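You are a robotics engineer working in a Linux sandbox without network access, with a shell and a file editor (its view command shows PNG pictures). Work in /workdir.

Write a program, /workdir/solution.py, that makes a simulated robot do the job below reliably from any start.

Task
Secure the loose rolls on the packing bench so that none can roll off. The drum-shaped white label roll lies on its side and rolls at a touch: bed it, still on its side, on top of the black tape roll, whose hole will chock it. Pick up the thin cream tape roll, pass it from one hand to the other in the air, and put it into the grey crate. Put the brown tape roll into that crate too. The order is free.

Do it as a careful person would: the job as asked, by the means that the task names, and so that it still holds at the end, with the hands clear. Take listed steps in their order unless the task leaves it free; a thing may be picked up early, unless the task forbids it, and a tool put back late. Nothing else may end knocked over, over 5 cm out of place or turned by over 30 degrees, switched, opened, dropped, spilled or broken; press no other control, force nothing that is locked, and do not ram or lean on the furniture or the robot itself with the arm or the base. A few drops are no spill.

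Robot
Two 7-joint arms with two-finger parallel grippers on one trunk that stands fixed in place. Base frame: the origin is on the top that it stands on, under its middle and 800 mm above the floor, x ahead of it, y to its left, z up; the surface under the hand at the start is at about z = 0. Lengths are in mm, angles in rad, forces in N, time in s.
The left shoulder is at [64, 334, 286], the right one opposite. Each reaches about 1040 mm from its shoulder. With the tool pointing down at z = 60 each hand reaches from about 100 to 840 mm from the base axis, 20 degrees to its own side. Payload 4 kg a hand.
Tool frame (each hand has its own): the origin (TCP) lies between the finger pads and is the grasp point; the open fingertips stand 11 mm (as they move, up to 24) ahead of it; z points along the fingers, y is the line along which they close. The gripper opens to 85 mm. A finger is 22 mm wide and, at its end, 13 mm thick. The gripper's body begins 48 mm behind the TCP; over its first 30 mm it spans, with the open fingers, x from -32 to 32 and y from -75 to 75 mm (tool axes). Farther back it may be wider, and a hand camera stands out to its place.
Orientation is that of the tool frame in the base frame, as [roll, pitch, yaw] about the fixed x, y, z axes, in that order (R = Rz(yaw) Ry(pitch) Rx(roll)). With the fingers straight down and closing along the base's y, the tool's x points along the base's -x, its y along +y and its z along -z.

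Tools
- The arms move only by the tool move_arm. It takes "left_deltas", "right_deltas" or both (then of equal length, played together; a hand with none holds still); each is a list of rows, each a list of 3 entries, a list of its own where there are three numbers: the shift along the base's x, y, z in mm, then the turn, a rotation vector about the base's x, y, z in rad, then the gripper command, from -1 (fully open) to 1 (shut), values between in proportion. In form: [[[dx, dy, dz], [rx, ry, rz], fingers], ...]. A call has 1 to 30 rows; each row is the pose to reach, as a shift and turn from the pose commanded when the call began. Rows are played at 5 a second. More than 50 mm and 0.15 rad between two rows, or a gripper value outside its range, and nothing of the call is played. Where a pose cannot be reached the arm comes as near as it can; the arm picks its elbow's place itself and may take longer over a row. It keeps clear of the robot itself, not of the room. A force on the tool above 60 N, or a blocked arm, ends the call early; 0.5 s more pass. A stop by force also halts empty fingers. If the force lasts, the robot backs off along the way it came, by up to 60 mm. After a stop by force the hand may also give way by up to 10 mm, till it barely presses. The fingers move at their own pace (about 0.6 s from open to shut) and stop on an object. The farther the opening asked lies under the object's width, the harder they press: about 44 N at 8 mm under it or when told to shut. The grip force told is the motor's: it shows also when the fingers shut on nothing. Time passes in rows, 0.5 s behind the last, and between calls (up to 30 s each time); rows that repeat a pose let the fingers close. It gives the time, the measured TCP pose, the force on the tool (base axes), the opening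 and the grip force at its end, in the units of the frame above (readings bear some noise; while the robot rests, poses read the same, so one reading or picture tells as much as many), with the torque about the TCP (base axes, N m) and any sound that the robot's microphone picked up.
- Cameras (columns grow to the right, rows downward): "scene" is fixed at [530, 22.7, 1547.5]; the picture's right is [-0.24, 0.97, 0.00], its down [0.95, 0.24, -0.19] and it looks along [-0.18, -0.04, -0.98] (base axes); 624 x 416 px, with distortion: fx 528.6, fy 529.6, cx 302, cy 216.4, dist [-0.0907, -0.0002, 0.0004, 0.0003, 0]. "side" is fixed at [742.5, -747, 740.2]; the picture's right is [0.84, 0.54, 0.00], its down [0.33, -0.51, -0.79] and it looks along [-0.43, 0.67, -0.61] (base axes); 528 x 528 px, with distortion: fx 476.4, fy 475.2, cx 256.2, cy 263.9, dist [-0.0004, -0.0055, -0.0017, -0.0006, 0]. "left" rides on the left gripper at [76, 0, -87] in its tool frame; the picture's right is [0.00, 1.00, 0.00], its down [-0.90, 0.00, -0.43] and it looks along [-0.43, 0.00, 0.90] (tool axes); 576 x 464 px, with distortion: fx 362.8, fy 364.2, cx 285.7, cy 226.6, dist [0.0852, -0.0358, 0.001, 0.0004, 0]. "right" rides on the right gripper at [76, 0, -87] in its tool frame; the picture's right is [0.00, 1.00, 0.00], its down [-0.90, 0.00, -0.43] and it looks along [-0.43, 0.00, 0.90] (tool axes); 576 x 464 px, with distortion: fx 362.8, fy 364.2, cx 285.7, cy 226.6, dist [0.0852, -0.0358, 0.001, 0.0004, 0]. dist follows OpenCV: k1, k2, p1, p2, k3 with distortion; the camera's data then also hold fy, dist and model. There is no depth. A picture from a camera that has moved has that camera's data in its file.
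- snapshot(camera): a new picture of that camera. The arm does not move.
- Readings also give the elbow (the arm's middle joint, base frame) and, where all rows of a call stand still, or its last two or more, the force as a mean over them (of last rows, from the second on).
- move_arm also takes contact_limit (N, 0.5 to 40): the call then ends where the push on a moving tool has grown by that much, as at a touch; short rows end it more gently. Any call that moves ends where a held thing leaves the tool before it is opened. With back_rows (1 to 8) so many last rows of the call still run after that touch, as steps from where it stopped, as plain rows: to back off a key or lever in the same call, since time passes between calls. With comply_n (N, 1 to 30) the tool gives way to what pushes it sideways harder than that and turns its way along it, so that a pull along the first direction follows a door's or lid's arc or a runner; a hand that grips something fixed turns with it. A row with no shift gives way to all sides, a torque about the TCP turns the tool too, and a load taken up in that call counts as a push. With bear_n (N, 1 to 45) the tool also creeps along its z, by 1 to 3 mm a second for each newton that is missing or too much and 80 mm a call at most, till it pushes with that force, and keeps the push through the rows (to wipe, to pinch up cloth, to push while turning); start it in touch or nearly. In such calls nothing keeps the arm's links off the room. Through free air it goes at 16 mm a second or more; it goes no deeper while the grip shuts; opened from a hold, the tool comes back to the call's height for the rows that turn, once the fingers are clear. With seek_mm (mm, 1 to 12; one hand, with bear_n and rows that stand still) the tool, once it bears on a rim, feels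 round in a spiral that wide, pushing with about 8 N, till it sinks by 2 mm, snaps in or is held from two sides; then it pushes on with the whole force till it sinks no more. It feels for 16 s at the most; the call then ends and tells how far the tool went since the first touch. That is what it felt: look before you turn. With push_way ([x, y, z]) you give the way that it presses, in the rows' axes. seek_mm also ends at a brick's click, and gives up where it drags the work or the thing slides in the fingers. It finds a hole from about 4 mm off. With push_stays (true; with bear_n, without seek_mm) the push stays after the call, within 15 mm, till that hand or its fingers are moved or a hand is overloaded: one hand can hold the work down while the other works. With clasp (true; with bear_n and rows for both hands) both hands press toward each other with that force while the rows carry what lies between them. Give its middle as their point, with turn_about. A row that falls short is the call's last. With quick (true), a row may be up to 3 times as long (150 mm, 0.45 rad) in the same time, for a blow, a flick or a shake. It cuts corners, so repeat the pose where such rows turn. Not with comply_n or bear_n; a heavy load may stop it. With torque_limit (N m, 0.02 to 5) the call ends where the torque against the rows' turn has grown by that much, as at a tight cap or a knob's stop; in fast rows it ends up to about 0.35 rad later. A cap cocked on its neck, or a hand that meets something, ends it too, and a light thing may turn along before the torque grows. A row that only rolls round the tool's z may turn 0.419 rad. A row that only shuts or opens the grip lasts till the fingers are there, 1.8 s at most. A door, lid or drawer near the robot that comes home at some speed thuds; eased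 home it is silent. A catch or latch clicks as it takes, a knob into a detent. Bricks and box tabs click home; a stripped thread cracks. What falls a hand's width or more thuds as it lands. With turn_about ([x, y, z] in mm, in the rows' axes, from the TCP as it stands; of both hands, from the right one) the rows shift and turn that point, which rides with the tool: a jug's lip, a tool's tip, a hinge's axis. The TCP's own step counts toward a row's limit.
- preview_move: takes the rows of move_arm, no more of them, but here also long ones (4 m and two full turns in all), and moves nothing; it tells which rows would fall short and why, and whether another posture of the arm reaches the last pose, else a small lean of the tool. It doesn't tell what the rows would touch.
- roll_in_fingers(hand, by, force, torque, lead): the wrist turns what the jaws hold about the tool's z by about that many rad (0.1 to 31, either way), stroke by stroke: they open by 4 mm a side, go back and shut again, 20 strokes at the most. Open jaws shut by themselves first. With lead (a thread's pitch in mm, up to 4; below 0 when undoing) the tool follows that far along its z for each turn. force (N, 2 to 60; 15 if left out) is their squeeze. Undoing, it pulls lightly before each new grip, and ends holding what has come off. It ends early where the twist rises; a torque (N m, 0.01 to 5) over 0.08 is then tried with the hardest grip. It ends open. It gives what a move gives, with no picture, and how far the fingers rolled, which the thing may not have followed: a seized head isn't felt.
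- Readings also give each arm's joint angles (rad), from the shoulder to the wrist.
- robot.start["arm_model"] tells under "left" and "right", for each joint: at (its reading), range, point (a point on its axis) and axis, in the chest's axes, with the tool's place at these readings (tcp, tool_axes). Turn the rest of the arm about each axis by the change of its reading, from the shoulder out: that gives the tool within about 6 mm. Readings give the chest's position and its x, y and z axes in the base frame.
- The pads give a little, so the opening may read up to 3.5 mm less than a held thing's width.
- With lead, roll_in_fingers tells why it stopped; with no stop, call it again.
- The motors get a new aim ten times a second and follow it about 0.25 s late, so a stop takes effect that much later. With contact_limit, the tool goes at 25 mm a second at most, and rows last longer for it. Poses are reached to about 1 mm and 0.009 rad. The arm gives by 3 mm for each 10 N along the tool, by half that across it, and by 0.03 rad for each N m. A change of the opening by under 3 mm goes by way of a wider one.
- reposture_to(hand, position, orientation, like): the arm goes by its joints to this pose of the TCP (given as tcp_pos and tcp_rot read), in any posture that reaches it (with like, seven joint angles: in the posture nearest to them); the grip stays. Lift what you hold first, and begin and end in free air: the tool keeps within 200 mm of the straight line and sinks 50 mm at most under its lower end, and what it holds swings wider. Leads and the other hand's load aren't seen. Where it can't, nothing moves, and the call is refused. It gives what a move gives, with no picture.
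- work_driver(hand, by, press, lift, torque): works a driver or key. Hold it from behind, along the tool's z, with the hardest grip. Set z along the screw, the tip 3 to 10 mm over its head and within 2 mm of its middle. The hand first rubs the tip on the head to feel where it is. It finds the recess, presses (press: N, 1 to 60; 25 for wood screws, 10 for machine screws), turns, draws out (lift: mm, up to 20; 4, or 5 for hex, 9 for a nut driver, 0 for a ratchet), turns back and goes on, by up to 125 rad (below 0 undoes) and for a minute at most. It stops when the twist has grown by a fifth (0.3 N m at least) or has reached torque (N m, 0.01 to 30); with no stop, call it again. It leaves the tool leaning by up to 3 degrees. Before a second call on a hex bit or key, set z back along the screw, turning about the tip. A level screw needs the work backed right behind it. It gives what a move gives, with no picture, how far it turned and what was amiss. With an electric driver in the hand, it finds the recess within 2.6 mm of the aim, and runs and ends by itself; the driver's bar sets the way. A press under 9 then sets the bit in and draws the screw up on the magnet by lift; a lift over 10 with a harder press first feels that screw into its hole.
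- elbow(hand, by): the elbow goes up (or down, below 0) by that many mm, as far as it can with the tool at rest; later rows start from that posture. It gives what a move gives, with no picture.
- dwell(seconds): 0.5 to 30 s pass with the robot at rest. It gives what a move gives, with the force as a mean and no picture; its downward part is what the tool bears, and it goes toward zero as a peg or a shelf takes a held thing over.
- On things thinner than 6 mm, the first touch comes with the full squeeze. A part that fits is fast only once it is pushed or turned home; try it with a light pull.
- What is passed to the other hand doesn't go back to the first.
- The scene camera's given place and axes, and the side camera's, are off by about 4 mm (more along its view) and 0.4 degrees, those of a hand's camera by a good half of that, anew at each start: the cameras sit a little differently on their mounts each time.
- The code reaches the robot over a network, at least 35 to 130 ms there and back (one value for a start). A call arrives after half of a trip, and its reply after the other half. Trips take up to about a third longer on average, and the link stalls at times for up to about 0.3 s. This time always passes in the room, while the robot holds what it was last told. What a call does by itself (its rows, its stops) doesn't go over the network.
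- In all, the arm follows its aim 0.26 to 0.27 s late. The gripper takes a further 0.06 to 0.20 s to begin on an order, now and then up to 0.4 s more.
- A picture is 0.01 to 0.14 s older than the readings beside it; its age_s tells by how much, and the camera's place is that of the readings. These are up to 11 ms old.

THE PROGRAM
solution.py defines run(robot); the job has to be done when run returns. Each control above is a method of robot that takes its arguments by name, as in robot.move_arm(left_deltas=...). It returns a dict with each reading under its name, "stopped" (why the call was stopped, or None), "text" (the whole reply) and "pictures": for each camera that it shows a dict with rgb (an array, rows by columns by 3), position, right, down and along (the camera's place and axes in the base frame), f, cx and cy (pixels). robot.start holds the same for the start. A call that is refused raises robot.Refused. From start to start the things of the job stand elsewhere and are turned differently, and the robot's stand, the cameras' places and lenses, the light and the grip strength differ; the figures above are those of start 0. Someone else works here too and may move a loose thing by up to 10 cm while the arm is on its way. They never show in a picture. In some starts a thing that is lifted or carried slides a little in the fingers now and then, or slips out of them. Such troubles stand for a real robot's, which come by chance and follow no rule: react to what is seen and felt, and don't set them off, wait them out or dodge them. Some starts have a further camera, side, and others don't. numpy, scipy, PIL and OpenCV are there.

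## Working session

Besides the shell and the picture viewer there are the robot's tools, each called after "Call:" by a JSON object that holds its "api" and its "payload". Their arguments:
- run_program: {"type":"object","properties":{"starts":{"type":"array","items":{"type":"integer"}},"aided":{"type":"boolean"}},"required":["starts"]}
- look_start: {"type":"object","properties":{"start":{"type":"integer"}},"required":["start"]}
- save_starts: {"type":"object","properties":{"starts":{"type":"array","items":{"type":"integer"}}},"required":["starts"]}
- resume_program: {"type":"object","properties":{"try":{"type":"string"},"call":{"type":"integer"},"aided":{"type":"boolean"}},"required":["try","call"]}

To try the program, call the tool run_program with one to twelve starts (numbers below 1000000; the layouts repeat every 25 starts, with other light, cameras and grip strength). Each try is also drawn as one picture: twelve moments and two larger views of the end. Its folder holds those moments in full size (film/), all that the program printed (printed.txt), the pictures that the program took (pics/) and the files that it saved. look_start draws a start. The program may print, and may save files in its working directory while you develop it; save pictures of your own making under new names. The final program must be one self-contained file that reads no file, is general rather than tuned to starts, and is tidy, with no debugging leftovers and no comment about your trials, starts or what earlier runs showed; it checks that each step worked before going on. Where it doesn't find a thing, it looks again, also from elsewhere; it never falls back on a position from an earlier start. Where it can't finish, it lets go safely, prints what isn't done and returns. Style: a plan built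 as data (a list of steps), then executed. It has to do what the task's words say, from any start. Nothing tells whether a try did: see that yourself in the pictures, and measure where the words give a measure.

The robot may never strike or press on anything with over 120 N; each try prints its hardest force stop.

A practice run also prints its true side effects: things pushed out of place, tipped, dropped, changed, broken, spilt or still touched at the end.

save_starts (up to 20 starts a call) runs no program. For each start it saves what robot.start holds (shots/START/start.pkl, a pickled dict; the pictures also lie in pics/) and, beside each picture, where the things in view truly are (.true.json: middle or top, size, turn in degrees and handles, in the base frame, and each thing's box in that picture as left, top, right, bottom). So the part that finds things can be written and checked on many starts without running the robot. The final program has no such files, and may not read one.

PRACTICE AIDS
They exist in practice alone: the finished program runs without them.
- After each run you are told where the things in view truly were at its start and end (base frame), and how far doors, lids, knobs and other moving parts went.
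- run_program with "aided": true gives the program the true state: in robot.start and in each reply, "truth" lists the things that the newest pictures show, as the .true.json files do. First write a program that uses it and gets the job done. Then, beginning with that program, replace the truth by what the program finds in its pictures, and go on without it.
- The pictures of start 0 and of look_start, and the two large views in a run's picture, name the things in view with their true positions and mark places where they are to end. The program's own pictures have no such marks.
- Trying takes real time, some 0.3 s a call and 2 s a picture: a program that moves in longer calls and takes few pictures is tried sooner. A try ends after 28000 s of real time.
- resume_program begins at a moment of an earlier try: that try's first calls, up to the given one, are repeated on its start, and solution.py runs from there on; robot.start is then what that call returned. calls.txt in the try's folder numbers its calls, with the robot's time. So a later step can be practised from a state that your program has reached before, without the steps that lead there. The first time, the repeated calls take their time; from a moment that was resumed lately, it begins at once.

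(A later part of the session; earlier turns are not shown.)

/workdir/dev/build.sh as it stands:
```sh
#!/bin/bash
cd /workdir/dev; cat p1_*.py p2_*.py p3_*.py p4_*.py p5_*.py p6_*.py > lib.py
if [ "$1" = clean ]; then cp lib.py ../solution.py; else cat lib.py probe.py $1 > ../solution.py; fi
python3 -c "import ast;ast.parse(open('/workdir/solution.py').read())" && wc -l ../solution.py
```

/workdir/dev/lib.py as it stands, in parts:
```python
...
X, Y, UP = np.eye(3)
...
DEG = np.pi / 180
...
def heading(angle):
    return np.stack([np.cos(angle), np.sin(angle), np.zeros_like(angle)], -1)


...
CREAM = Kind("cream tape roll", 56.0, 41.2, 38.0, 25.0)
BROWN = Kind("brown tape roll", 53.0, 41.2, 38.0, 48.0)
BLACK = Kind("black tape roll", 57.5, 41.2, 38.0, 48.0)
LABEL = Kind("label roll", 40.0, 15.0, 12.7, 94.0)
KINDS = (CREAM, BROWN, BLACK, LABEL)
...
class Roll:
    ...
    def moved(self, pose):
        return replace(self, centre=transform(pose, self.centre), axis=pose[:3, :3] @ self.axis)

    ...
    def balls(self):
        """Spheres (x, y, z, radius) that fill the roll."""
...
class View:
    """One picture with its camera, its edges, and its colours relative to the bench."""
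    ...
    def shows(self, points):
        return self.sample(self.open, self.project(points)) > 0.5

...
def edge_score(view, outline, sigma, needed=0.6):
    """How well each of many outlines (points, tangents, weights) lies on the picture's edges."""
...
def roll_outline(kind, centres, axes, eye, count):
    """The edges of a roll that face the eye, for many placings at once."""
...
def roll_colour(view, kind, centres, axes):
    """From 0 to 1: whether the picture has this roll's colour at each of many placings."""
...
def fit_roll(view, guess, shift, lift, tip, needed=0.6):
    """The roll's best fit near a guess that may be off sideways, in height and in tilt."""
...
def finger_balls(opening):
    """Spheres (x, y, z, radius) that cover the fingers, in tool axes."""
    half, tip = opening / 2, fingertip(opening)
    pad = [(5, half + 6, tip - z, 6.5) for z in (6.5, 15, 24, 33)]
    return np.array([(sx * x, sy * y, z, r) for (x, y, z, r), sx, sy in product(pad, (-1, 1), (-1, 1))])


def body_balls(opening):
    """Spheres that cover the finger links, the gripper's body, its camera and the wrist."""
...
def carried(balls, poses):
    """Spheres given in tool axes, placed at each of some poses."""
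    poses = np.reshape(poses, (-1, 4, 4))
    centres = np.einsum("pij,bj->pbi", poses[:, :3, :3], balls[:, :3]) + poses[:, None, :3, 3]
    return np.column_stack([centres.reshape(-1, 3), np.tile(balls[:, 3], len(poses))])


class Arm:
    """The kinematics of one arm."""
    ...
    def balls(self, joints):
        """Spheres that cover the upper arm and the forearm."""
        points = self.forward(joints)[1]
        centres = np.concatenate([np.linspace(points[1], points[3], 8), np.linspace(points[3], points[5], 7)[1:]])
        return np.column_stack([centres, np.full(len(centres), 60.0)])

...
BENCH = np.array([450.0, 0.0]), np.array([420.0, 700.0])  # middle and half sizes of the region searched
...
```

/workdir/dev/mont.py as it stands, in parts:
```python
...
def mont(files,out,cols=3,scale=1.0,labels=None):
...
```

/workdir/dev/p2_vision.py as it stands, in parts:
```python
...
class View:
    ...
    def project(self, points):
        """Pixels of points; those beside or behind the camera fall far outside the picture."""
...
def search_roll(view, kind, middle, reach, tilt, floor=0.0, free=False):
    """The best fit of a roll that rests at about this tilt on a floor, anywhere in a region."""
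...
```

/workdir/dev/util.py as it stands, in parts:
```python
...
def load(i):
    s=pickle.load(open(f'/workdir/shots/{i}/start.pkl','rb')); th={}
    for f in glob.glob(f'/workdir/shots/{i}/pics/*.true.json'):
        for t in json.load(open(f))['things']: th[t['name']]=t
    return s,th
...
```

View /workdir/runs/006_start20/film.png

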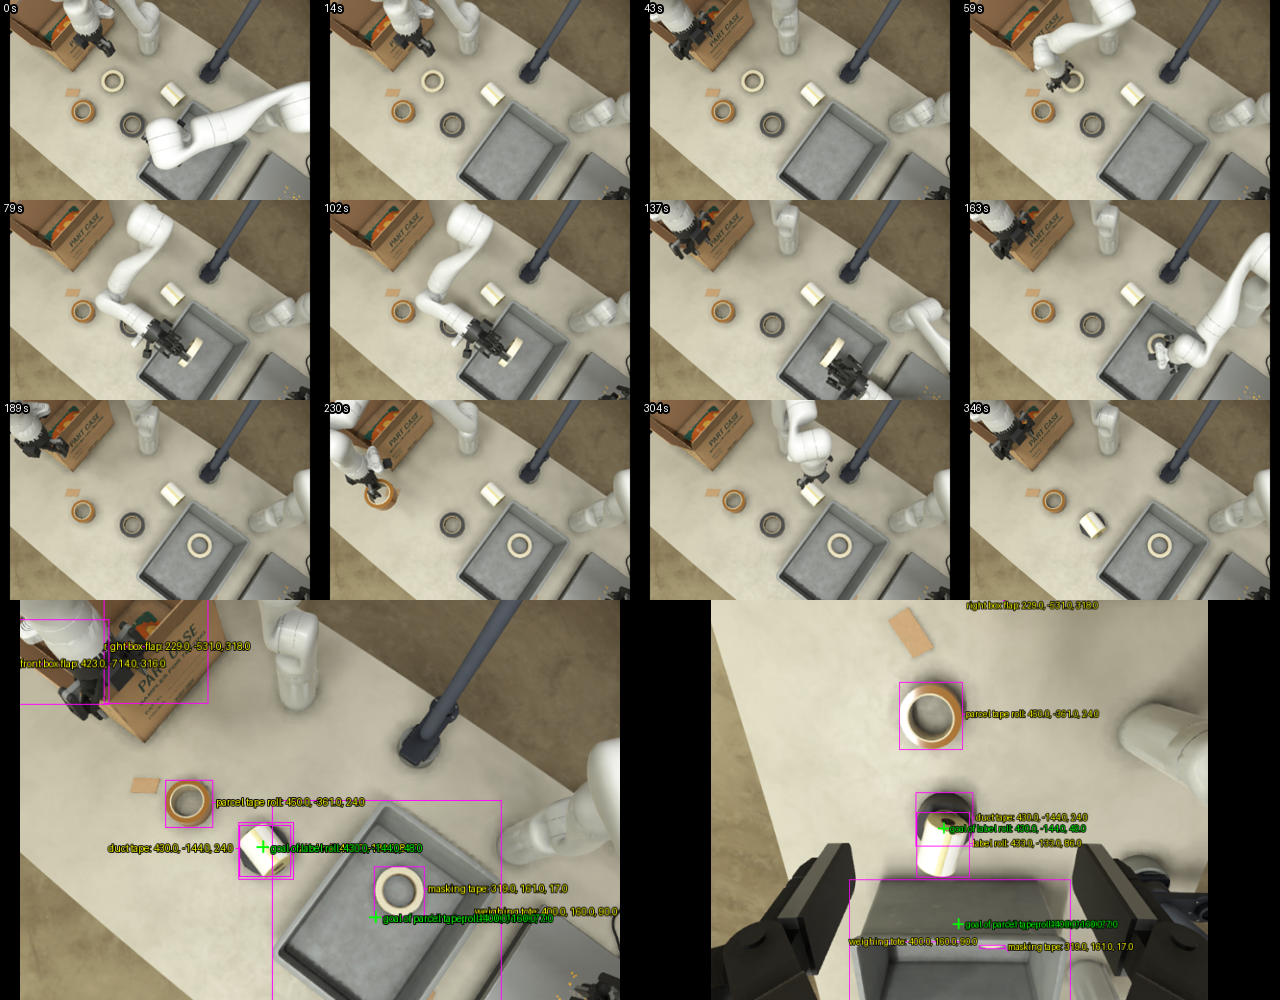

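```bash
cd /workdir/runs; for s in 3 7 10 20; do echo "== $s"; grep -v cardboard 006_start$s/printed.txt | sed -n '/^pass the cream/,/^put the cream/p' | grep -E "in_air|setback|chose" | cut -c1-150; done; for s in 8 24; do echo "== $s"; grep -v cardboard 006_start$s/printed.txt | sed -n '/^pick up the label/,/^bed the/p' | grep -vE "^      m" | cut -c1-150; done; cat ../dev/mont.py ../dev/util.py
```

```text
== 3
    chose the hand-over: right cost 2 0.1s slant 90 x[-0.9  0.  -0.5]
    in_air #33 0.5s None
    chose the held roll: left cost 9 2.1s slant 90 x[1.  0.  0.3]
    in_air #37 0.2s cream s0.47 c[401.6 122.3 329.8] tilt89.7 yaw90.3 ERR[0.6 0.3 1.8] T(yaw0.0 tilt90)
    in_air #39 0.5s None
  setback: the cream tape roll is not seen in the other hand
    chose the rest pose: left cost 0 0.8s slant 0 x[0. 1. 0.]
    chose the hand-over: right cost -5 0.0s slant 90 x[-0.9  0.  -0.5]
    in_air #45 0.5s None
    chose the held roll: left cost 10 2.2s slant 90 x[ 0.9 -0.   0.5]
    in_air #50 0.4s cream s0.39 c[400.2 122.2 330.5] tilt89.8 yaw89.6 ERR[0.2 0.2 1.5] T(yaw0.0 tilt91)
    in_air #52 0.4s cream s0.36 c[400.3 122.4 330.1] tilt89.8 yaw89.7 ERR[0.3 0.4 1.1] T(yaw0.0 tilt91)
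    chose the rest pose: right cost 0 0.6s slant 0 x[ 0. -1.  0.]
== 7
    chose the hand-over: right cost 2 0.1s slant 90 x[ 0.9  0.  -0.5]
    in_air #36 0.3s cream s0.42 c[396.9 120.2 330.6] tilt89.9 yaw89.8 ERR[-1.1 -0.8 -0.4] T(yaw0.0 tilt90)
    chose the held roll: left cost 12 3.4s slant 90 x[0.3 0.  1. ]
    in_air #41 0.5s None
  setback: the cream tape roll is not seen in the other hand
    chose the rest pose: left cost 0 0.9s slant 0 x[0. 1. 0.]
    chose the hand-over: right cost -5 0.0s slant 90 x[ 0.9 -0.  -0.5]
    in_air #48 0.2s cream s0.44 c[400.2 118.9 330.1] tilt89.9 yaw90.3 ERR[-0.8 -1.1 -0.9] T(yaw0.0 tilt90)
    chose the held roll: left cost 12 3.2s slant 90 x[0.7 0.  0.7]
    in_air #53 0.5s cream s0.37 c[399.4 117.7 330.6] tilt89.9 yaw90.5 ERR[-1.6 -2.3  0.6] T(yaw0.0 tilt90)
    in_air #55 0.2s cream s0.45 c[399.2 118.1 331. ] tilt89.9 yaw90.4 ERR[-1.8 -1.9  1. ] T(yaw0.0 tilt90)
    chose the rest pose: right cost 0 0.6s slant 0 x[ 0. -1.  0.]
== 10
    chose the hand-over: right cost 2 0.1s slant 90 x[ 0.9  0.  -0.5]
    in_air #34 0.5s cream s0.35 c[437.1  75.8 329. ] tilt89.6 yaw90.4 ERR[ 0.1 -0.2 -1. ] T(yaw0.0 tilt90)
    chose the held roll: left cost 10 3.4s slant 90 x[0.9 0.  0.5]
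    in_air #40 0.5s None
  setback: the cream tape roll is not seen in the other hand
    chose the rest pose: left cost 0 0.9s slant 0 x[0. 1. 0.]
    chose the hand-over: right cost -5 0.0s slant 90 x[ 0.9  0.  -0.5]
    in_air #48 0.2s cream s0.44 c[436.3  74.5 330.6] tilt89.9 yaw89.9 ERR[ 0.3 -0.5 -0.4] T(yaw0.0 tilt90)
    chose the held roll: left cost 12 2.8s slant 90 x[ 0.7 -0.   0.7]
    in_air #53 0.5s None
  setback: the cream tape roll is not seen in the other hand
    chose the rest pose: left cost 0 0.7s slant 0 x[0. 1. 0.]
    chose the hand-over: right cost -5 0.0s slant 90 x[ 0.9  0.  -0.5]
    in_air #60 0.2s cream s0.53 c[436.4  76.1 330.1] tilt89.8 yaw89.9 ERR[ 0.4  0.1 -0.9] T(yaw0.0 tilt90)
    chose the held roll: left cost 12 3.2s slant 90 x[ 0.7 -0.   0.7]
    in_air #65 0.4s None
  setback: the cream tape roll is not seen in the other hand
    chose the rest pose: left cost 0 0.6s slant 0 x[0. 1. 0.]
    chose the hand-over: right cost -5 0.0s slant 90 x[ 0.9  0.  -0.5]
    in_air #72 0.4s cream s0.35 c[437.5  75.4 330.2] tilt89.8 yaw89.9 ERR[ 0.5 -0.6 -0.8] T(yaw0.0 tilt90)
    chose the held roll: left cost 12 2.9s slant 90 x[ 0.7 -0.   0.7]
    in_air #78 0.4s None
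  setback: the cream tape roll is not seen in the other hand
    chose the rest pose: left cost 0 0.7s slant 0 x[0. 1. 0.]
    chose the hand-over: right cost -5 0.0s slant 90 x[ 0.9  0.  -0.5]
    in_air #86 0.5s cream s0.35 c[436.1  75.3 330. ] tilt90.0 yaw90.2 ERR[ 0.1 -0.7 -1. ] T(yaw1.0 tilt90)
    chose the held roll: left cost 13 3.3s slant 90 x[-0.  0.  1.]
    in_air #91 0.3s cream s0.55 c[436.9  75.3 330. ] tilt89.6 yaw90.3 ERR[ 0.9 -0.7  0. ] T(yaw1.0 tilt90)
    in_air #93 0.3s cream s0.55 c[437.7  74.8 330.2] tilt89.8 yaw90.2 ERR[ 1.7 -0.2  0.2] T(yaw1.0 tilt90)
    chose the rest pose: right cost 0 0.5s slant 0 x[ 0. -1.  0.]
== 20
    chose the hand-over: right cost 2 0.1s slant 90 x[ 0.9 -0.  -0.5]
    in_air #37 0.3s cream s0.44 c[402.4 117.6 331.3] tilt89.8 yaw90.3 ERR[-0.6 -0.4 -0.7] T(yaw0.0 tilt90)
    chose the held roll: left cost 10 2.6s slant 90 x[0.9 0.  0.5]
    in_air #43 0.3s cream s0.45 c[403.  116.7 331.7] tilt89.4 yaw90.7 ERR[ 0.  -0.3 -0.3] T(yaw0.0 tilt90)
    in_air #45 0.5s None
  setback: the cream tape roll is not seen in the other hand
    chose the rest pose: left cost 0 0.8s slant 0 x[0. 1. 0.]
    chose the hand-over: right cost -5 0.0s slant 90 x[ 0.9 -0.  -0.5]
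    in_air #52 0.5s cream s0.36 c[397.7 122.7 329.2] tilt89.6 yaw89.4 ERR[-0.3 -0.3 -0.8] T(yaw179.0 tilt91)
    chose the held roll: left cost 11 3.5s slant 90 x[ 0.7 -0.   0.7]
    in_air #57 0.3s cream s0.49 c[398.5 121.9 329.9] tilt89.3 yaw89.6 ERR[ 0.5 -1.1 -0.1] T(yaw179.0 tilt91)
    in_air #59 0.2s cream s0.51 c[398.6 122.  329.9] tilt89.6 yaw89.6 ERR[ 0.6 -1.  -0.1] T(yaw179.0 tilt91)
    chose the rest pose: right cost 0 0.6s slant 0 x[ 0. -1.  0.]
== 8
pick up the label roll
    chose the label roll: right cost 13 0.1s slant 20 x[-0.5 -0.9  0. ]
    spot #100 1.3s label s0.44 c[ 218.  -159.8   40. ] tilt90.0 yaw61.6 ERR[0.  0.2 0. ] T(yaw62.0 tilt3)
    sight #100 1.5s label s0.44 c[ 218.  -159.8   40. ] tilt90.0 yaw61.6 ERR[0.  0.2 0. ] T(yaw62.0 tilt3)
    spot #102 7.9s None
  setback: the label roll is not where it was seen
pick up the label roll
    chose a lookout: right cost 15 4.6s slant 20 x[ 0.5 -0.9 -0.1]
    spot #106 4.0s label s0.47 c[ 217.8 -156.3   40. ] tilt90.0 yaw61.4 ERR[-0.2  3.7  0. ] T(yaw62.0 tilt3)
    spot #106 0.5s None
    spot #106 0.3s None
    chose the label roll: right cost 15 0.1s slant 20 x[-0.5 -0.9  0. ]
    spot #109 1.2s label s0.44 c[ 218.1 -160.1   40. ] tilt90.0 yaw61.7 ERR[ 0.1 -0.1  0. ] T(yaw62.0 tilt3)
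    sight #109 1.5s label s0.44 c[ 218.2 -160.1   40. ] tilt90.0 yaw61.7 ERR[ 0.2 -0.1  0. ] T(yaw62.0 tilt3)
    spot #111 8.1s None
  setback: the label roll is not where it was seen
pick up the label roll
    chose a lookout: right cost 15 5.6s slant 20 x[ 0.5 -0.9 -0.1]
    spot #115 5.1s label s0.47 c[ 217.7 -156.3   40. ] tilt90.0 yaw61.6 ERR[-0.3  3.7  0. ] T(yaw62.0 tilt3)
    spot #115 0.8s None
    spot #115 0.3s None
    chose the label roll: right cost 15 0.1s slant 20 x[-0.5 -0.9  0. ]
    spot #118 1.6s label s0.44 c[ 217.9 -159.9   40. ] tilt90.0 yaw61.7 ERR[-0.1  0.1  0. ] T(yaw62.0 tilt3)
    sight #118 2.0s label s0.44 c[ 217.9 -159.9   40. ] tilt90.0 yaw61.7 ERR[-0.1  0.1  0. ] T(yaw62.0 tilt3)
    spot #120 8.8s None
  setback: the label roll is not where it was seen
pick up the label roll
    chose a lookout: right cost 15 5.5s slant 20 x[ 0.5 -0.9 -0.1]
    spot #124 5.2s label s0.47 c[ 217.5 -156.6   40. ] tilt90.0 yaw61.3 ERR[-0.5  3.4  0. ] T(yaw62.0 tilt3)
    spot #124 0.8s None
    spot #124 0.4s None
    chose the label roll: right cost 15 0.1s slant 20 x[-0.5 -0.9  0. ]
    spot #127 1.6s label s0.44 c[ 217.9 -159.7   40. ] tilt90.0 yaw61.7 ERR[-0.1  0.3  0. ] T(yaw62.0 tilt3)
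    sight #127 1.9s label s0.44 c[ 217.9 -159.7   40. ] tilt90.0 yaw61.7 ERR[-0.1  0.3  0. ] T(yaw62.0 tilt3)
    spot #129 9.7s label s0.34 c[ 217.8 -160.1   40. ] tilt90.0 yaw61.5 ERR[-0.2 -0.1  0. ] T(yaw62.0 tilt3)
    sight #129 10.0s label s0.34 c[ 217.8 -160.1   40. ] tilt90.0 yaw61.5 ERR[-0.2 -0.1  0. ] T(yaw62.0 tilt3)
    in_air #136 0.3s label s0.45 c[ 249.6 -177.3  137.5] tilt89.8 yaw61.2 ERR[-0.4 -0.3 -0.5] T(yaw61.0 tilt3)
bed the label roll on the black tape roll
== 24
pick up the label roll
    chose the label roll: right cost 15 2.7s slant 20 x[ 0.2 -1.   0. ]
    spot #100 1.6s label s0.46 c[ 231.8 -263.8   40. ] tilt90.0 yaw99.5 ERR[0.8 0.2 0. ] T(yaw99.0 tilt3)
    sight #100 2.0s label s0.46 c[ 231.8 -263.8   40. ] tilt90.0 yaw99.5 ERR[0.8 0.2 0. ] T(yaw99.0 tilt3)
    spot #102 8.7s None
  setback: the label roll is not where it was seen
pick up the label roll
    chose a lookout: right cost 13 4.7s slant 20 x[ 0.5 -0.9  0.1]
    spot #106 6.6s label s0.46 c[ 233.6 -265.2   40. ] tilt90.0 yaw99.2 ERR[ 2.6 -1.2  0. ] T(yaw99.0 tilt3)
    spot #106 0.0s None
    chose the label roll: right cost 13 0.1s slant 20 x[ 0.2 -1.   0. ]
    spot #109 1.6s label s0.47 c[ 231.7 -263.9   40. ] tilt90.0 yaw99.5 ERR[0.7 0.1 0. ] T(yaw99.0 tilt3)
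    sight #109 1.9s label s0.47 c[ 231.7 -263.9   40. ] tilt90.0 yaw99.5 ERR[0.7 0.1 0. ] T(yaw99.0 tilt3)
    spot #111 8.9s None
  setback: the label roll is not where it was seen
pick up the label roll
    chose a lookout: right cost 13 5.1s slant 20 x[ 0.5 -0.9  0.1]
    spot #115 6.8s label s0.45 c[ 233.7 -265.3   40. ] tilt90.0 yaw99.3 ERR[ 2.7 -1.3  0. ] T(yaw99.0 tilt3)
    spot #115 0.0s None
    chose the label roll: right cost 13 0.1s slant 20 x[ 0.2 -1.   0. ]
    spot #118 1.7s label s0.46 c[ 232.1 -263.7   40. ] tilt90.0 yaw99.6 ERR[1.1 0.3 0. ] T(yaw99.0 tilt3)
    sight #118 2.0s label s0.46 c[ 232.1 -263.7   40. ] tilt90.0 yaw99.6 ERR[1.1 0.3 0. ] T(yaw99.0 tilt3)
    spot #120 1.5s label s0.31 c[ 231.8 -263.6   40. ] tilt90.0 yaw99.6 ERR[0.8 0.4 0. ] T(yaw99.0 tilt3)
    sight #120 1.8s label s0.31 c[ 231.8 -263.6   40. ] tilt90.0 yaw99.6 ERR[0.8 0.4 0. ] T(yaw99.0 tilt3)
    in_air #127 0.3s label s0.44 c[ 266.9 -257.8  139.5] tilt89.9 yaw99.7 ERR[ 0.9  0.2 -0.5] T(yaw100.0 tilt3)
bed the label roll on the black tape roll
import sys
from PIL import Image,ImageDraw
def mont(files,out,cols=3,scale=1.0,labels=None):
    ims=[Image.open(f).convert('RGB') if isinstance(f,str) else Image.fromarray(f) for f in files]
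    ims=[i.resize((int(i.width*scale),int(i.height*scale)),Image.LANCZOS) for i in ims]
    w=max(i.width for i in ims);h=max(i.height for i in ims)
    W=Image.new('RGB',(w*cols,h*((len(ims)+cols-1)//cols)))
    for j,i in enumerate(ims):
        l=labels[j] if labels else (files[j].split('/')[-1] if isinstance(files[j],str) else str(j))
        ImageDraw.Draw(i).text((3,3),l,fill=(255,0,0)); W.paste(i,((j%cols)*w,(j//cols)*h))
    W.save(out)
if __name__=='__main__':
    mont(sys.argv[3:],'/workdir/pics/m0.png',int(sys.argv[1]),float(sys.argv[2]))
import pickle,json,glob,os,numpy as np,cv2
np.set_printoptions(precision=2, suppress=True, linewidth=160)
def load(i):
    s=pickle.load(open(f'/workdir/shots/{i}/start.pkl','rb')); th={}
    for f in glob.glob(f'/workdir/shots/{i}/pics/*.true.json'):
        for t in json.load(open(f))['things']: th[t['name']]=t
    return s,th
def proj(p,P):
    d=np.asarray(P,float)-p['position']; z=d@p['along']; x=d@p['right']/z; y=d@p['down']/z
    k1,k2,p1,p2,k3=p['dist']; r=x*x+y*y; g=1+k1*r+k2*r*r+k3*r**3
    return np.stack([p['f']*(x*g+2*p1*x*y+p2*(r+2*x*x))+p['cx'],p['fy']*(y*g+p1*(r+2*y*y)+2*p2*x*y)+p['cy']],-1)
def ortho(p,c,yaw,z,W,H,res=1.0):
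    u,v=np.meshgrid(np.arange(-W,W+res/2,res),np.arange(-H,H+res/2,res)); ca,sa=np.cos(yaw),np.sin(yaw)
    P=np.stack([c[0]+ca*u-sa*v,c[1]+sa*u+ca*v,np.full_like(u,z)],-1); m=proj(p,P).astype(np.float32)
    return cv2.remap(p['rgb'],m[...,0],m[...,1],cv2.INTER_LINEAR)
```

```bash
cd /workdir/dev; cat > show.py <<'E'
import sys,pickle,glob
from mont import mont
def find(spec):
    r,s,n=spec.split(':'); return glob.glob(f'/workdir/runs/{int(r):03d}_start{s}/s{int(n):03d}_*.pkl')[0]
if __name__=='__main__':
    a=sys.argv[3:]; mont([pickle.load(open(find(x),'rb'))['pic']['rgb'] for x in a],'/workdir/pics/m0.png',int(sys.argv[1]),float(sys.argv[2]),a)
E
python3 show.py 3 0.75 6:3:33 6:3:39 6:7:41 6:10:40 6:10:53 6:20:45 6:8:102 6:24:102 6:20:90
```

```text
(no output)
```

View /workdir/pics/m0.png

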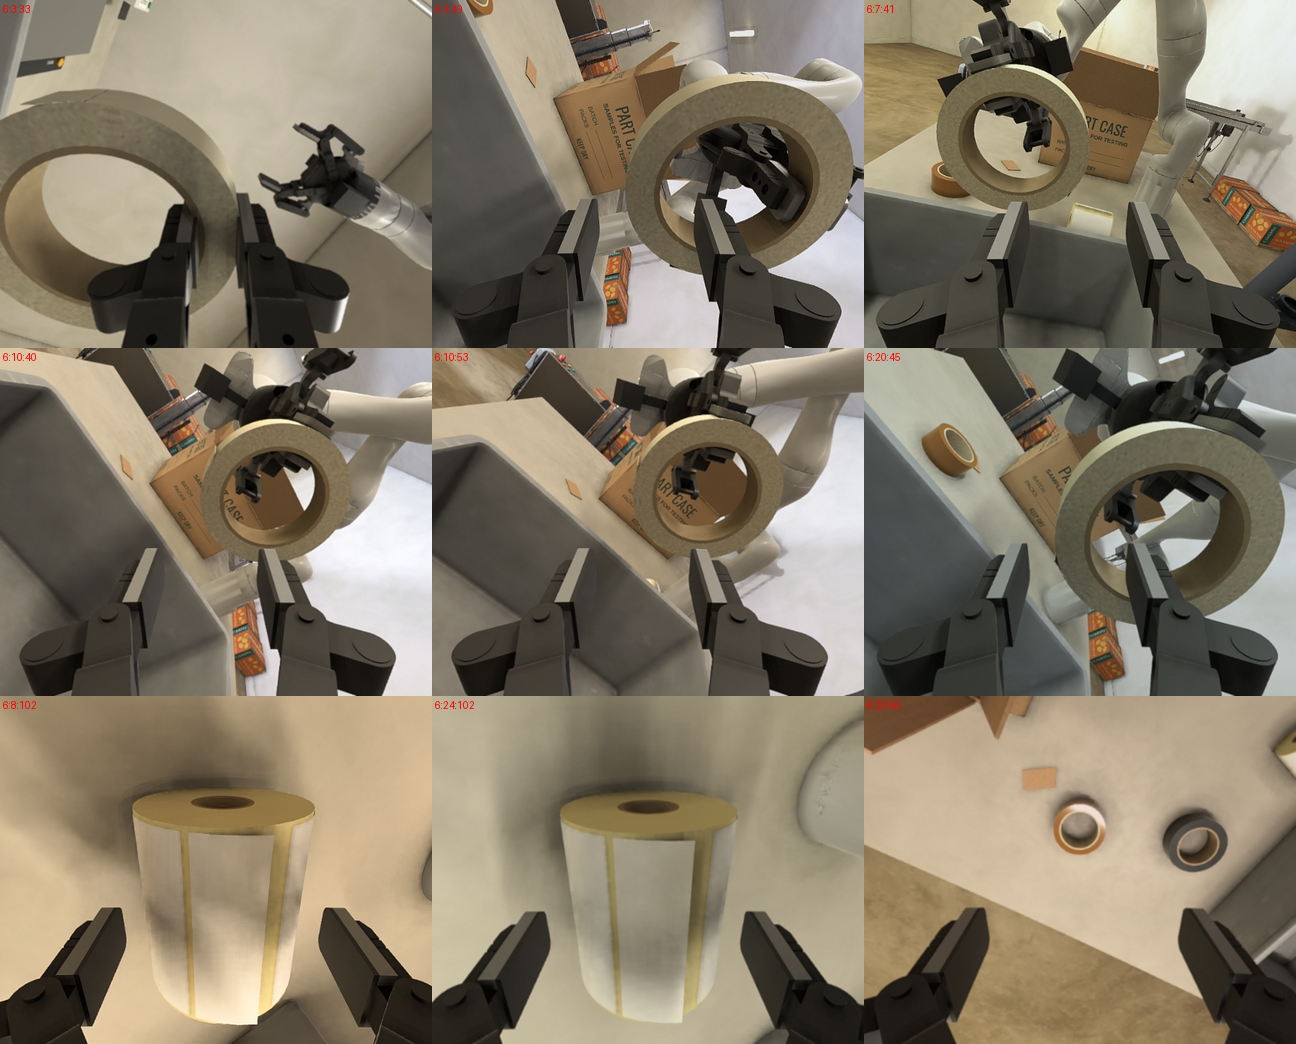

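```bash
cd /workdir/runs; grep -v cardboard 006_start12/printed.txt | grep -B8 -A14 "slipped" | cut -c1-200; cd ../dev; cat > data.py <<'E'
import pickle,glob,numpy as np
from lib import *
np.set_printoptions(precision=2, suppress=True, linewidth=170)
NAMES={'masking tape':CREAM,'parcel tape roll':BROWN,'duct tape':BLACK,'label roll':LABEL}
BY={k.name:k for k in KINDS}
def getview(d,screen=False):
    h=d['hands'][d['cam']]; f=np.vstack([finger_balls(h['opening']), body_balls(h['opening'])[:20]])+[0,0,0,3]
    ld=h['load'] and Roll(BY[h['load'][0]],h['load'][1],h['load'][2]).moved(h['pose'])
    return View(d['pic'],carried(f,h['pose']),[ld] if ld and screen else [],h['white'],h['pose'][:3,:3]@h['off'])
def truths(d):
    out={}
    held={BY[h['load'][0]]:Roll(BY[h['load'][0]],h['load'][1],h['load'][2]).moved(h['pose']) for h in d['hands'].values() if h['load']}
    for t in d['truth'] or []:
        k=NAMES.get(t['name'])
        if not k: continue
        c=np.array(t['centre'],float)
        if k in held: out[k]=(Roll(k,c,held[k].axis),'held')
        elif k is LABEL: out[k]=(Roll(k,c,heading(np.radians(t['yaw']))),'bench' if c[2]<50 else 'bed')
        elif t['tilt']%180<3 or t['tilt']%180>177: out[k]=(Roll(k,c,UP),'crate' if c[2]>k.length/2+2.5 else 'bench')
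    return out
def shots(pat='006_*'):
    for f in sorted(glob.glob(f'/workdir/runs/{pat}/s[0-9]*.pkl')):
        d=pickle.load(open(f,'rb'))
        if d['cam']!='scene' and d['hands'][d['cam']]['white'] is not None: yield f.split('runs/')[1],d
E
cat > t4.py <<'E'
from data import *
import lib
rows=[]
for f,d in shots():
    v=getview(d)
    for k,(r,where) in truths(d).items():
        if v.shows(r.balls()[:,:3]).mean()<(0.3 if where=='held' else 0.8): continue
        if where!='held' and d['hands'][d['cam']]['load']: continue
        col=[float(roll_colour(v,q,r.centre[None],r.axis[None])[0]) for q in KINDS]
        fit=fit_roll(v,r,2,2,2*DEG*(where in('held','bed')),0.35 if where=='held' else 0.6)
        c=float(roll_colour(v,k,fit.centre[None],fit.axis[None])[0])
        e=float(edge_score(v,roll_outline(k,fit.centre[None],fit.axis[None],v.position,40),0.6,0.35 if where=='held' else 0.6)[0])
        rows.append((f,k.name[:5],where,e,c,np.linalg.norm(r.centre-v.position),col))
pickle.dump(rows,open('t4.pkl','wb'))
for key in sorted({r[1:3] for r in rows}):
    R=[r for r in rows if r[1:3]==key]; e=np.array([r[3] for r in R]); c=np.array([r[4] for r in R])
    print(key,len(R),'edge',np.percentile(e,[0,5,20,50]),'col',np.percentile(c,[0,5,20,50]),'worst',[(r[0][4:],round(r[3],2)) for r in sorted(R,key=lambda r:r[3])[:2]])
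E
./build.sh; time python3 t4.py
```

```text
      m #77 t153.9 move r [ 523.2 -354.7   40.1] o42.9 F[ 0.5  0.2 -0.3] q[-0.   0.7  0.   1.8 -0.   0.6 -1.5]  
      m #78 t155.1 move r [ 523.4 -355.3   40.6] o17.2 F[-0.5  0.3  0. ] q[-0.   0.7  0.   1.8 -0.   0.6 -1.5]  
      m #79 t156.3 move r [ 524.3 -354.    60.5] o17.2 F[-1.1  0.2 -1.5] q[-0.   0.7  0.   1.8 -0.   0.7 -1.5]  
      m #80 t157.9 move r [ 523.1 -354.4  146.7] o17.2 F[-0.3  0.3 -0.9] q[-0.   0.5  0.1  1.7 -0.   0.9 -1.5]  
    in_air #81 0.2s brown s0.56 c[ 567.3 -352.4  129.7] tilt0.1 yaw86.7 ERR[-0.7  1.6 -0.3] T(yaw21.0 tilt0)
put the brown tape roll into the crate
      m #83 t161.4 move r [ 523.7 -354.9  290.4] o17.2 F[ 0.2 -0.2 -1.4] q[-0.   0.4  0.1  1.4 -0.   1.3 -1.5]  
      m #84 t163.5 move r [ 494.2 -174.8  288.9] o0.0 F[ 0.2 -1.1 -0.1] q[ 0.3  0.4 -0.   1.4  0.   1.3 -1.9] stopped in row 8 (right hand): the held thing left the tool; the commanded pose is now the
  setback: the brown tape roll slipped out of the right hand
pick up the brown tape roll
      m #87 t170.2 move r [ 381.2 -320.5  446.7] o0.0 F[0.4 0.1 0.6] q[ 0.1 -0.2  0.1  1.7 -0.1  1.4 -1.5]  
      m #88 t172.4 move r [ 380.8 -320.8  446.5] o85.0 F[ 0.   0.6 -0.3] q[ 0.1 -0.2  0.1  1.7 -0.1  1.4 -1.5]  
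    chose a lookout: right cost 11 1.5s slant 20 x[ 0.  -1.  -0.1]
    spot #89 1.1s brown s0.45 c[ 556.7 -277.4   24. ] tilt0.0 yaw0.0 ERR[0.7 1.6 0. ] T(yaw15.0 tilt0)
      m #91 t177.1 move r [ 513.1 -279.1  144.7] o85.0 F[0.2 0.3 0.9] q[ 0.2  0.5  0.1  1.7 -0.1  0.9 -1.6]  
      m #92 t178.3 move r [ 512.3 -279.2  144.5] o42.6 F[0.6 0.1 0. ] q[ 0.2  0.5  0.1  1.7 -0.1  0.9 -1.6]  
    chose the brown tape roll: right cost 1 0.1s slant 0 x[-0. -1. -0.]
    spot #93 0.7s brown s0.52 c[ 556.1 -277.8   24. ] tilt0.0 yaw0.0 ERR[0.1 1.2 0. ] T(yaw15.0 tilt0)
    sight #93 0.9s brown s0.52 c[ 556.1 -277.8   24. ] tilt0.0 yaw0.0 ERR[0.1 1.2 0. ] T(yaw15.0 tilt0)
      m #94 t180.5 move r [ 512.  -278.7   85.5] o42.6 F[-1.1 -0.2  0.4] q[ 0.2  0.6  0.1  1.8 -0.1  0.7 -1.6]  
    spot #95 0.8s brown s0.53 c[ 555.4 -277.7   24. ] tilt0.0 yaw0.0 ERR[-0.6  1.3  0. ] T(yaw15.0 tilt0)
    sight #95 1.1s brown s0.53 c[ 555.4 -277.7   24. ] tilt0.0 yaw0.0 ERR[-0.6  1.3  0. ] T(yaw15.0 tilt0)
      m #96 t182.4 move r [ 511.  -276.8   85.8] o42.6 F[0.  0.4 0.2] q[ 0.2  0.6  0.1  1.8 -0.1  0.7 -1.6]  
1485 ../solution.py
('black', 'bench') 57 edge [0.   0.01 0.01 0.2 ] col [0.64 0.64 0.82 1.  ] worst [('start20/s057_left.pkl', 0.0), ('start3/s050_left.pkl', 0.01)]
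('brown', 'bench') 64 edge [0.01 0.06 0.39 0.48] col [0.   0.04 1.   1.  ] worst [('start10/s040_left.pkl', 0.01), ('start10/s078_left.pkl', 0.03)]
('brown', 'crate') 17 edge [0.04 0.04 0.07 0.58] col [0.   0.   0.59 1.  ] worst [('start24/s115_right.pkl', 0.04), ('start24/s106_right.pkl', 0.04)]
('brown', 'held') 25 edge [0.5  0.52 0.53 0.54] col [1. 1. 1. 1.] worst [('start24/s085_right.pkl', 0.5), ('start13/s083_right.pkl', 0.52)]
('cream', 'bench') 44 edge [0.45 0.46 0.48 0.51] col [1. 1. 1. 1.] worst [('start1/s024_right.pkl', 0.45), ('start20/s027_right.pkl', 0.45)]
('cream', 'crate') 28 edge [0.   0.01 0.05 0.56] col [0.   0.   0.02 1.  ] worst [('start20/s155_right.pkl', 0.0), ('start22/s122_right.pkl', 0.01)]
('cream', 'held') 76 edge [0.42 0.46 0.49 0.53] col [0.   0.34 0.67 0.94] worst [('start23/s036_right.pkl', 0.42), ('start10/s053_left.pkl', 0.45)]
('label', 'bed') 12 edge [0.42 0.44 0.47 0.49] col [1. 1. 1. 1.] worst [('start12/s144_right.pkl', 0.42), ('start20/s155_right.pkl', 0.46)]
('label', 'bench') 70 edge [0.01 0.02 0.16 0.4 ] col [0.   0.   0.43 1.  ] worst [('start3/s039_left.pkl', 0.01), ('start3/s037_left.pkl', 0.01)]
('label', 'held') 36 edge [0.41 0.42 0.44 0.47] col [1. 1. 1. 1.] worst [('start23/s110_right.pkl', 0.41), ('start22/s107_right.pkl', 0.42)]
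real	1m43.136s
user	1m41.837s
sys	0m1.075s
```

```bash
cd /workdir/dev; python3 - <<'E'
from data import *
from util import load
s,th=load(0)
a=Arm(s,'right'); print(a.range, a.points, a.wrist)
for n,t in th.items(): print(n,t)
rows=pickle.load(open('t4.pkl','rb'))
for key in sorted({r[1:3] for r in rows}):
    R=[r for r in rows if r[1:3]==key and r[3]>0.3]; c=np.array([r[6] for r in R]); o=np.array([r[4] for r in R])
    print(key,len(R),'own',np.percentile(o,[0,5,20]),'max as other',c.max(0),'p90',np.percentile(c,90,axis=0),[(r[0][4:],round(r[4],2),int(r[5])) for r in sorted(R,key=lambda r:r[4])[:3]])
E
```

```text
[[-3.05  3.05]
 [-2.2   2.2 ]
 [-3.05  3.05]
 [ 0.03  2.53]
 [-3.05  3.05]
 [-2.04  2.04]
 [-3.05  3.05]] [[  60.03 -329.98  157.5 ]
 [  55.03 -331.98  285.8 ]
 [  30.62 -288.69  490.4 ]
 [  14.99 -237.29  693.9 ]
 [ 200.93 -312.42  751.1 ]
 [ 294.04 -353.28  780.7 ]
 [ 294.14 -353.18  613.2 ]] 309.5000323101812
label roll {'name': 'label roll', 'centre': [209.0, -263.0, 40.0], 'size': [94.0, 80.0, 80.0], 'yaw': 78.0, 'tilt': 3, 'foot_top_z': [-2.0, 82.0], 'box': [-14, -16, 85, 6]}
duct tape {'name': 'duct tape', 'centre': [467.0, -153.0, 24.0], 'size': [115.0, 115.0, 48.0], 'yaw': 63.0, 'tilt': 0, 'foot_top_z': [0.0, 48.0], 'box': [118, 132, 208, 218]}
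masking tape {'name': 'masking tape', 'centre': [402.0, -321.0, 13.0], 'size': [112.0, 112.0, 25.0], 'yaw': 152.0, 'tilt': 0, 'foot_top_z': [0.0, 25.0], 'box': [-12, 83, 87, 169]}
weighing tote {'name': 'weighing tote', 'centre': [400.0, 160.0, 90.0], 'size': [400.0, 300.0, 180.0], 'yaw': -180.0, 'tilt': 0, 'foot_top_z': [0.0, 180.0], 'box': [267, -16, 588, 317]}
parcel tape roll {'name': 'parcel tape roll', 'centre': [568.0, -314.0, 24.0], 'size': [106.0, 106.0, 48.0], 'yaw': -173.0, 'tilt': 0, 'foot_top_z': [0.0, 48.0], 'box': [25, 199, 113, 273]}
right box flap {'name': 'right box flap', 'centre': [230.0, -528.0, 319.0], 'handles': [[230.0, -505.0, 375.0]], 'moves': 'turns', 'axis': [-1.0, 0.0, 0.0], 'pivot': [230.0, -557.0, 249.0], 'now': 112.0, 'shut_open': [0.0, 110.0]}
front box flap {'name': 'front box flap', 'centre': [424.0, -710.0, 316.0], 'handles': [[442.0, -710.0, 373.0]], 'moves': 'turns', 'axis': [0.0, 1.0, 0.0], 'pivot': [399.0, -710.0, 246.0], 'now': 108.0, 'shut_open': [0.0, 110.0]}
('black', 'bench') 20 own [1. 1. 1.] max as other [0.74 0.   1.   0.35] p90 [0.61 0.   1.   0.24] [('start1/s022_right.pkl', 1.0, 325), ('start12/s018_left.pkl', 1.0, 763), ('start12/s044_left.pkl', 1.0, 574)]
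('brown', 'bench') 56 own [1. 1. 1.] max as other [0.54 1.   0.39 0.73] p90 [0.32 1.   0.07 0.59] [('start1/s016_left.pkl', 1.0, 875), ('start1/s039_left.pkl', 1.0, 729), ('start1/s041_left.pkl', 1.0, 669)]
('brown', 'crate') 10 own [1. 1. 1.] max as other [0.26 1.   0.   0.83] p90 [0.16 1.   0.   0.81] [('start1/s090_right.pkl', 1.0, 258), ('start10/s143_right.pkl', 1.0, 258), ('start12/s114_right.pkl', 1.0, 260)]
('brown', 'held') 25 own [1. 1. 1.] max as other [0.24 1.   0.01 0.73] p90 [0.14 1.   0.   0.4 ] [('start1/s078_right.pkl', 1.0, 135), ('start1/s083_right.pkl', 1.0, 134), ('start10/s131_right.pkl', 1.0, 135)]
('cream', 'bench') 44 own [1. 1. 1.] max as other [1.   0.   0.58 1.  ] p90 [1.   0.   0.27 1.  ] [('start1/s016_left.pkl', 1.0, 837), ('start1/s022_right.pkl', 1.0, 221), ('start1/s024_right.pkl', 1.0, 160)]
('cream', 'crate') 20 own [1. 1. 1.] max as other [1.   0.   0.64 0.71] p90 [1.   0.   0.52 0.71] [('start1/s062_left.pkl', 1.0, 261), ('start10/s115_left.pkl', 1.0, 257), ('start10/s143_right.pkl', 1.0, 295)]
('cream', 'held') 76 own [0.   0.34 0.67] max as other [1. 0. 1. 1.] p90 [1.   0.   1.   0.54] [('start10/s053_left.pkl', 0.0, 225), ('start10/s078_left.pkl', 0.0, 226), ('start7/s041_left.pkl', 0.18, 221)]
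('label', 'bed') 12 own [1. 1. 1.] max as other [1.   0.   0.45 1.  ] p90 [1.   0.   0.36 1.  ] [('start1/s120_right.pkl', 1.0, 258), ('start10/s173_right.pkl', 1.0, 260), ('start12/s144_right.pkl', 1.0, 262)]
('label', 'bench') 47 own [0.41 0.65 1.  ] max as other [1.   0.24 0.57 1.  ] p90 [1.   0.   0.36 1.  ] [('start24/s111_right.pkl', 0.41, 147), ('start24/s102_right.pkl', 0.53, 149), ('start8/s120_right.pkl', 0.62, 145)]
('label', 'held') 36 own [1. 1. 1.] max as other [0.65 0.31 0.57 1.  ] p90 [0.31 0.24 0.44 1.  ] [('start1/s105_right.pkl', 1.0, 111), ('start1/s109_right.pkl', 1.0, 111), ('start1/s111_right.pkl', 1.0, 111)]
```

```bash
cd /workdir/dev; python3 - <<'E'
from data import *
from show import find
from mont import mont
rows=pickle.load(open('t4.pkl','rb'))
for r in rows:
    if r[2]=='bench' and r[3]<0.4 and '_right' in r[0] and r[1]!='label': print(r[0],r[1],round(r[3],2),round(r[4],2),int(r[5]))
ims=[]
for spec in ['6:20:90','6:20:13','6:20:95']:
    try: d=pickle.load(open(find(spec),'rb'))
    except Exception as e: print(e); continue
    v=getview(d); r=truths(d)[BROWN][0]
    fit=fit_roll(v,r,2,2,0); print(spec,fit.score,fit.centre-r.centre,roll_colour(v,BROWN,fit.centre[None],fit.axis[None]), search_roll(v,BROWN,*BENCH,0.0))
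    u,w=v.project(r.centre).astype(int); ims.append(cv2.resize(d['pic']['rgb'][max(w-60,0):w+60,u-60:u+60],None,fx=3,fy=3,interpolation=cv2.INTER_NEAREST))
mont(ims,'../pics/m0.png',3)
E
ls ../runs/006_start20/ | head -30
```

```text
006_start1/s120_right.pkl black 0.22 0.77 313
006_start10/s173_right.pkl black 0.2 0.64 313
006_start12/s144_right.pkl black 0.23 0.77 316
006_start13/s120_right.pkl black 0.22 0.77 310
006_start20/s090_right.pkl brown 0.39 1.0 576
006_start20/s155_right.pkl black 0.2 0.77 314
006_start22/s122_right.pkl black 0.22 0.77 318
006_start23/s125_right.pkl black 0.2 0.77 314
006_start24/s142_right.pkl black 0.19 0.77 315
006_start3/s131_right.pkl black 0.21 0.64 316
006_start7/s132_right.pkl black 0.22 0.64 316
006_start8/s151_right.pkl black 0.2 0.64 312
006_start9/s146_right.pkl black 0.2 0.77 321
6:20:90 0.3873950921947536 [ 0.98  1.13 -3.15] [1.] Roll(kind=Kind(name='brown tape roll', radius=53.0, core=41.2, hole=38.0, length=48.0), centre=array([ 520.99, -369.87,   20.87]), axis=array([0., 0., 1.]), score=0.38744044375009046)
6:20:13 0.3910071757644285 [-1.68  1.25 -4.85] [1.] Roll(kind=Kind(name='brown tape roll', radius=53.0, core=41.2, hole=38.0, length=48.0), centre=array([ 518.4 , -369.72,   19.01]), axis=array([0., 0., 1.]), score=0.3909498876662502)
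6:20:95 0.4198693513028263 [ 2.39 -2.22 -5.28] [1.] Roll(kind=Kind(name='brown tape roll', radius=53.0, core=41.2, hole=38.0, length=48.0), centre=array([ 522.54, -373.31,   18.37]), axis=array([0., 0., 1.]), score=0.4201184645504993)
calls.txt
film
film.png
pics
printed.txt
s001_scene.pkl
s007_left.pkl
s013_right.pkl
s014_scene.pkl
s015_scene.pkl
s018_left.pkl
s025_right.pkl
s027_right.pkl
s034_right.pkl
s037_right.pkl
s043_left.pkl
s045_left.pkl
s052_right.pkl
s057_left.pkl
s059_left.pkl
s073_left.pkl
s080_left.pkl
s087_scene.pkl
s090_right.pkl
s095_right.pkl
s099_right.pkl
s101_right.pkl
s108_right.pkl
s120_right.pkl
s131_right.pkl
```

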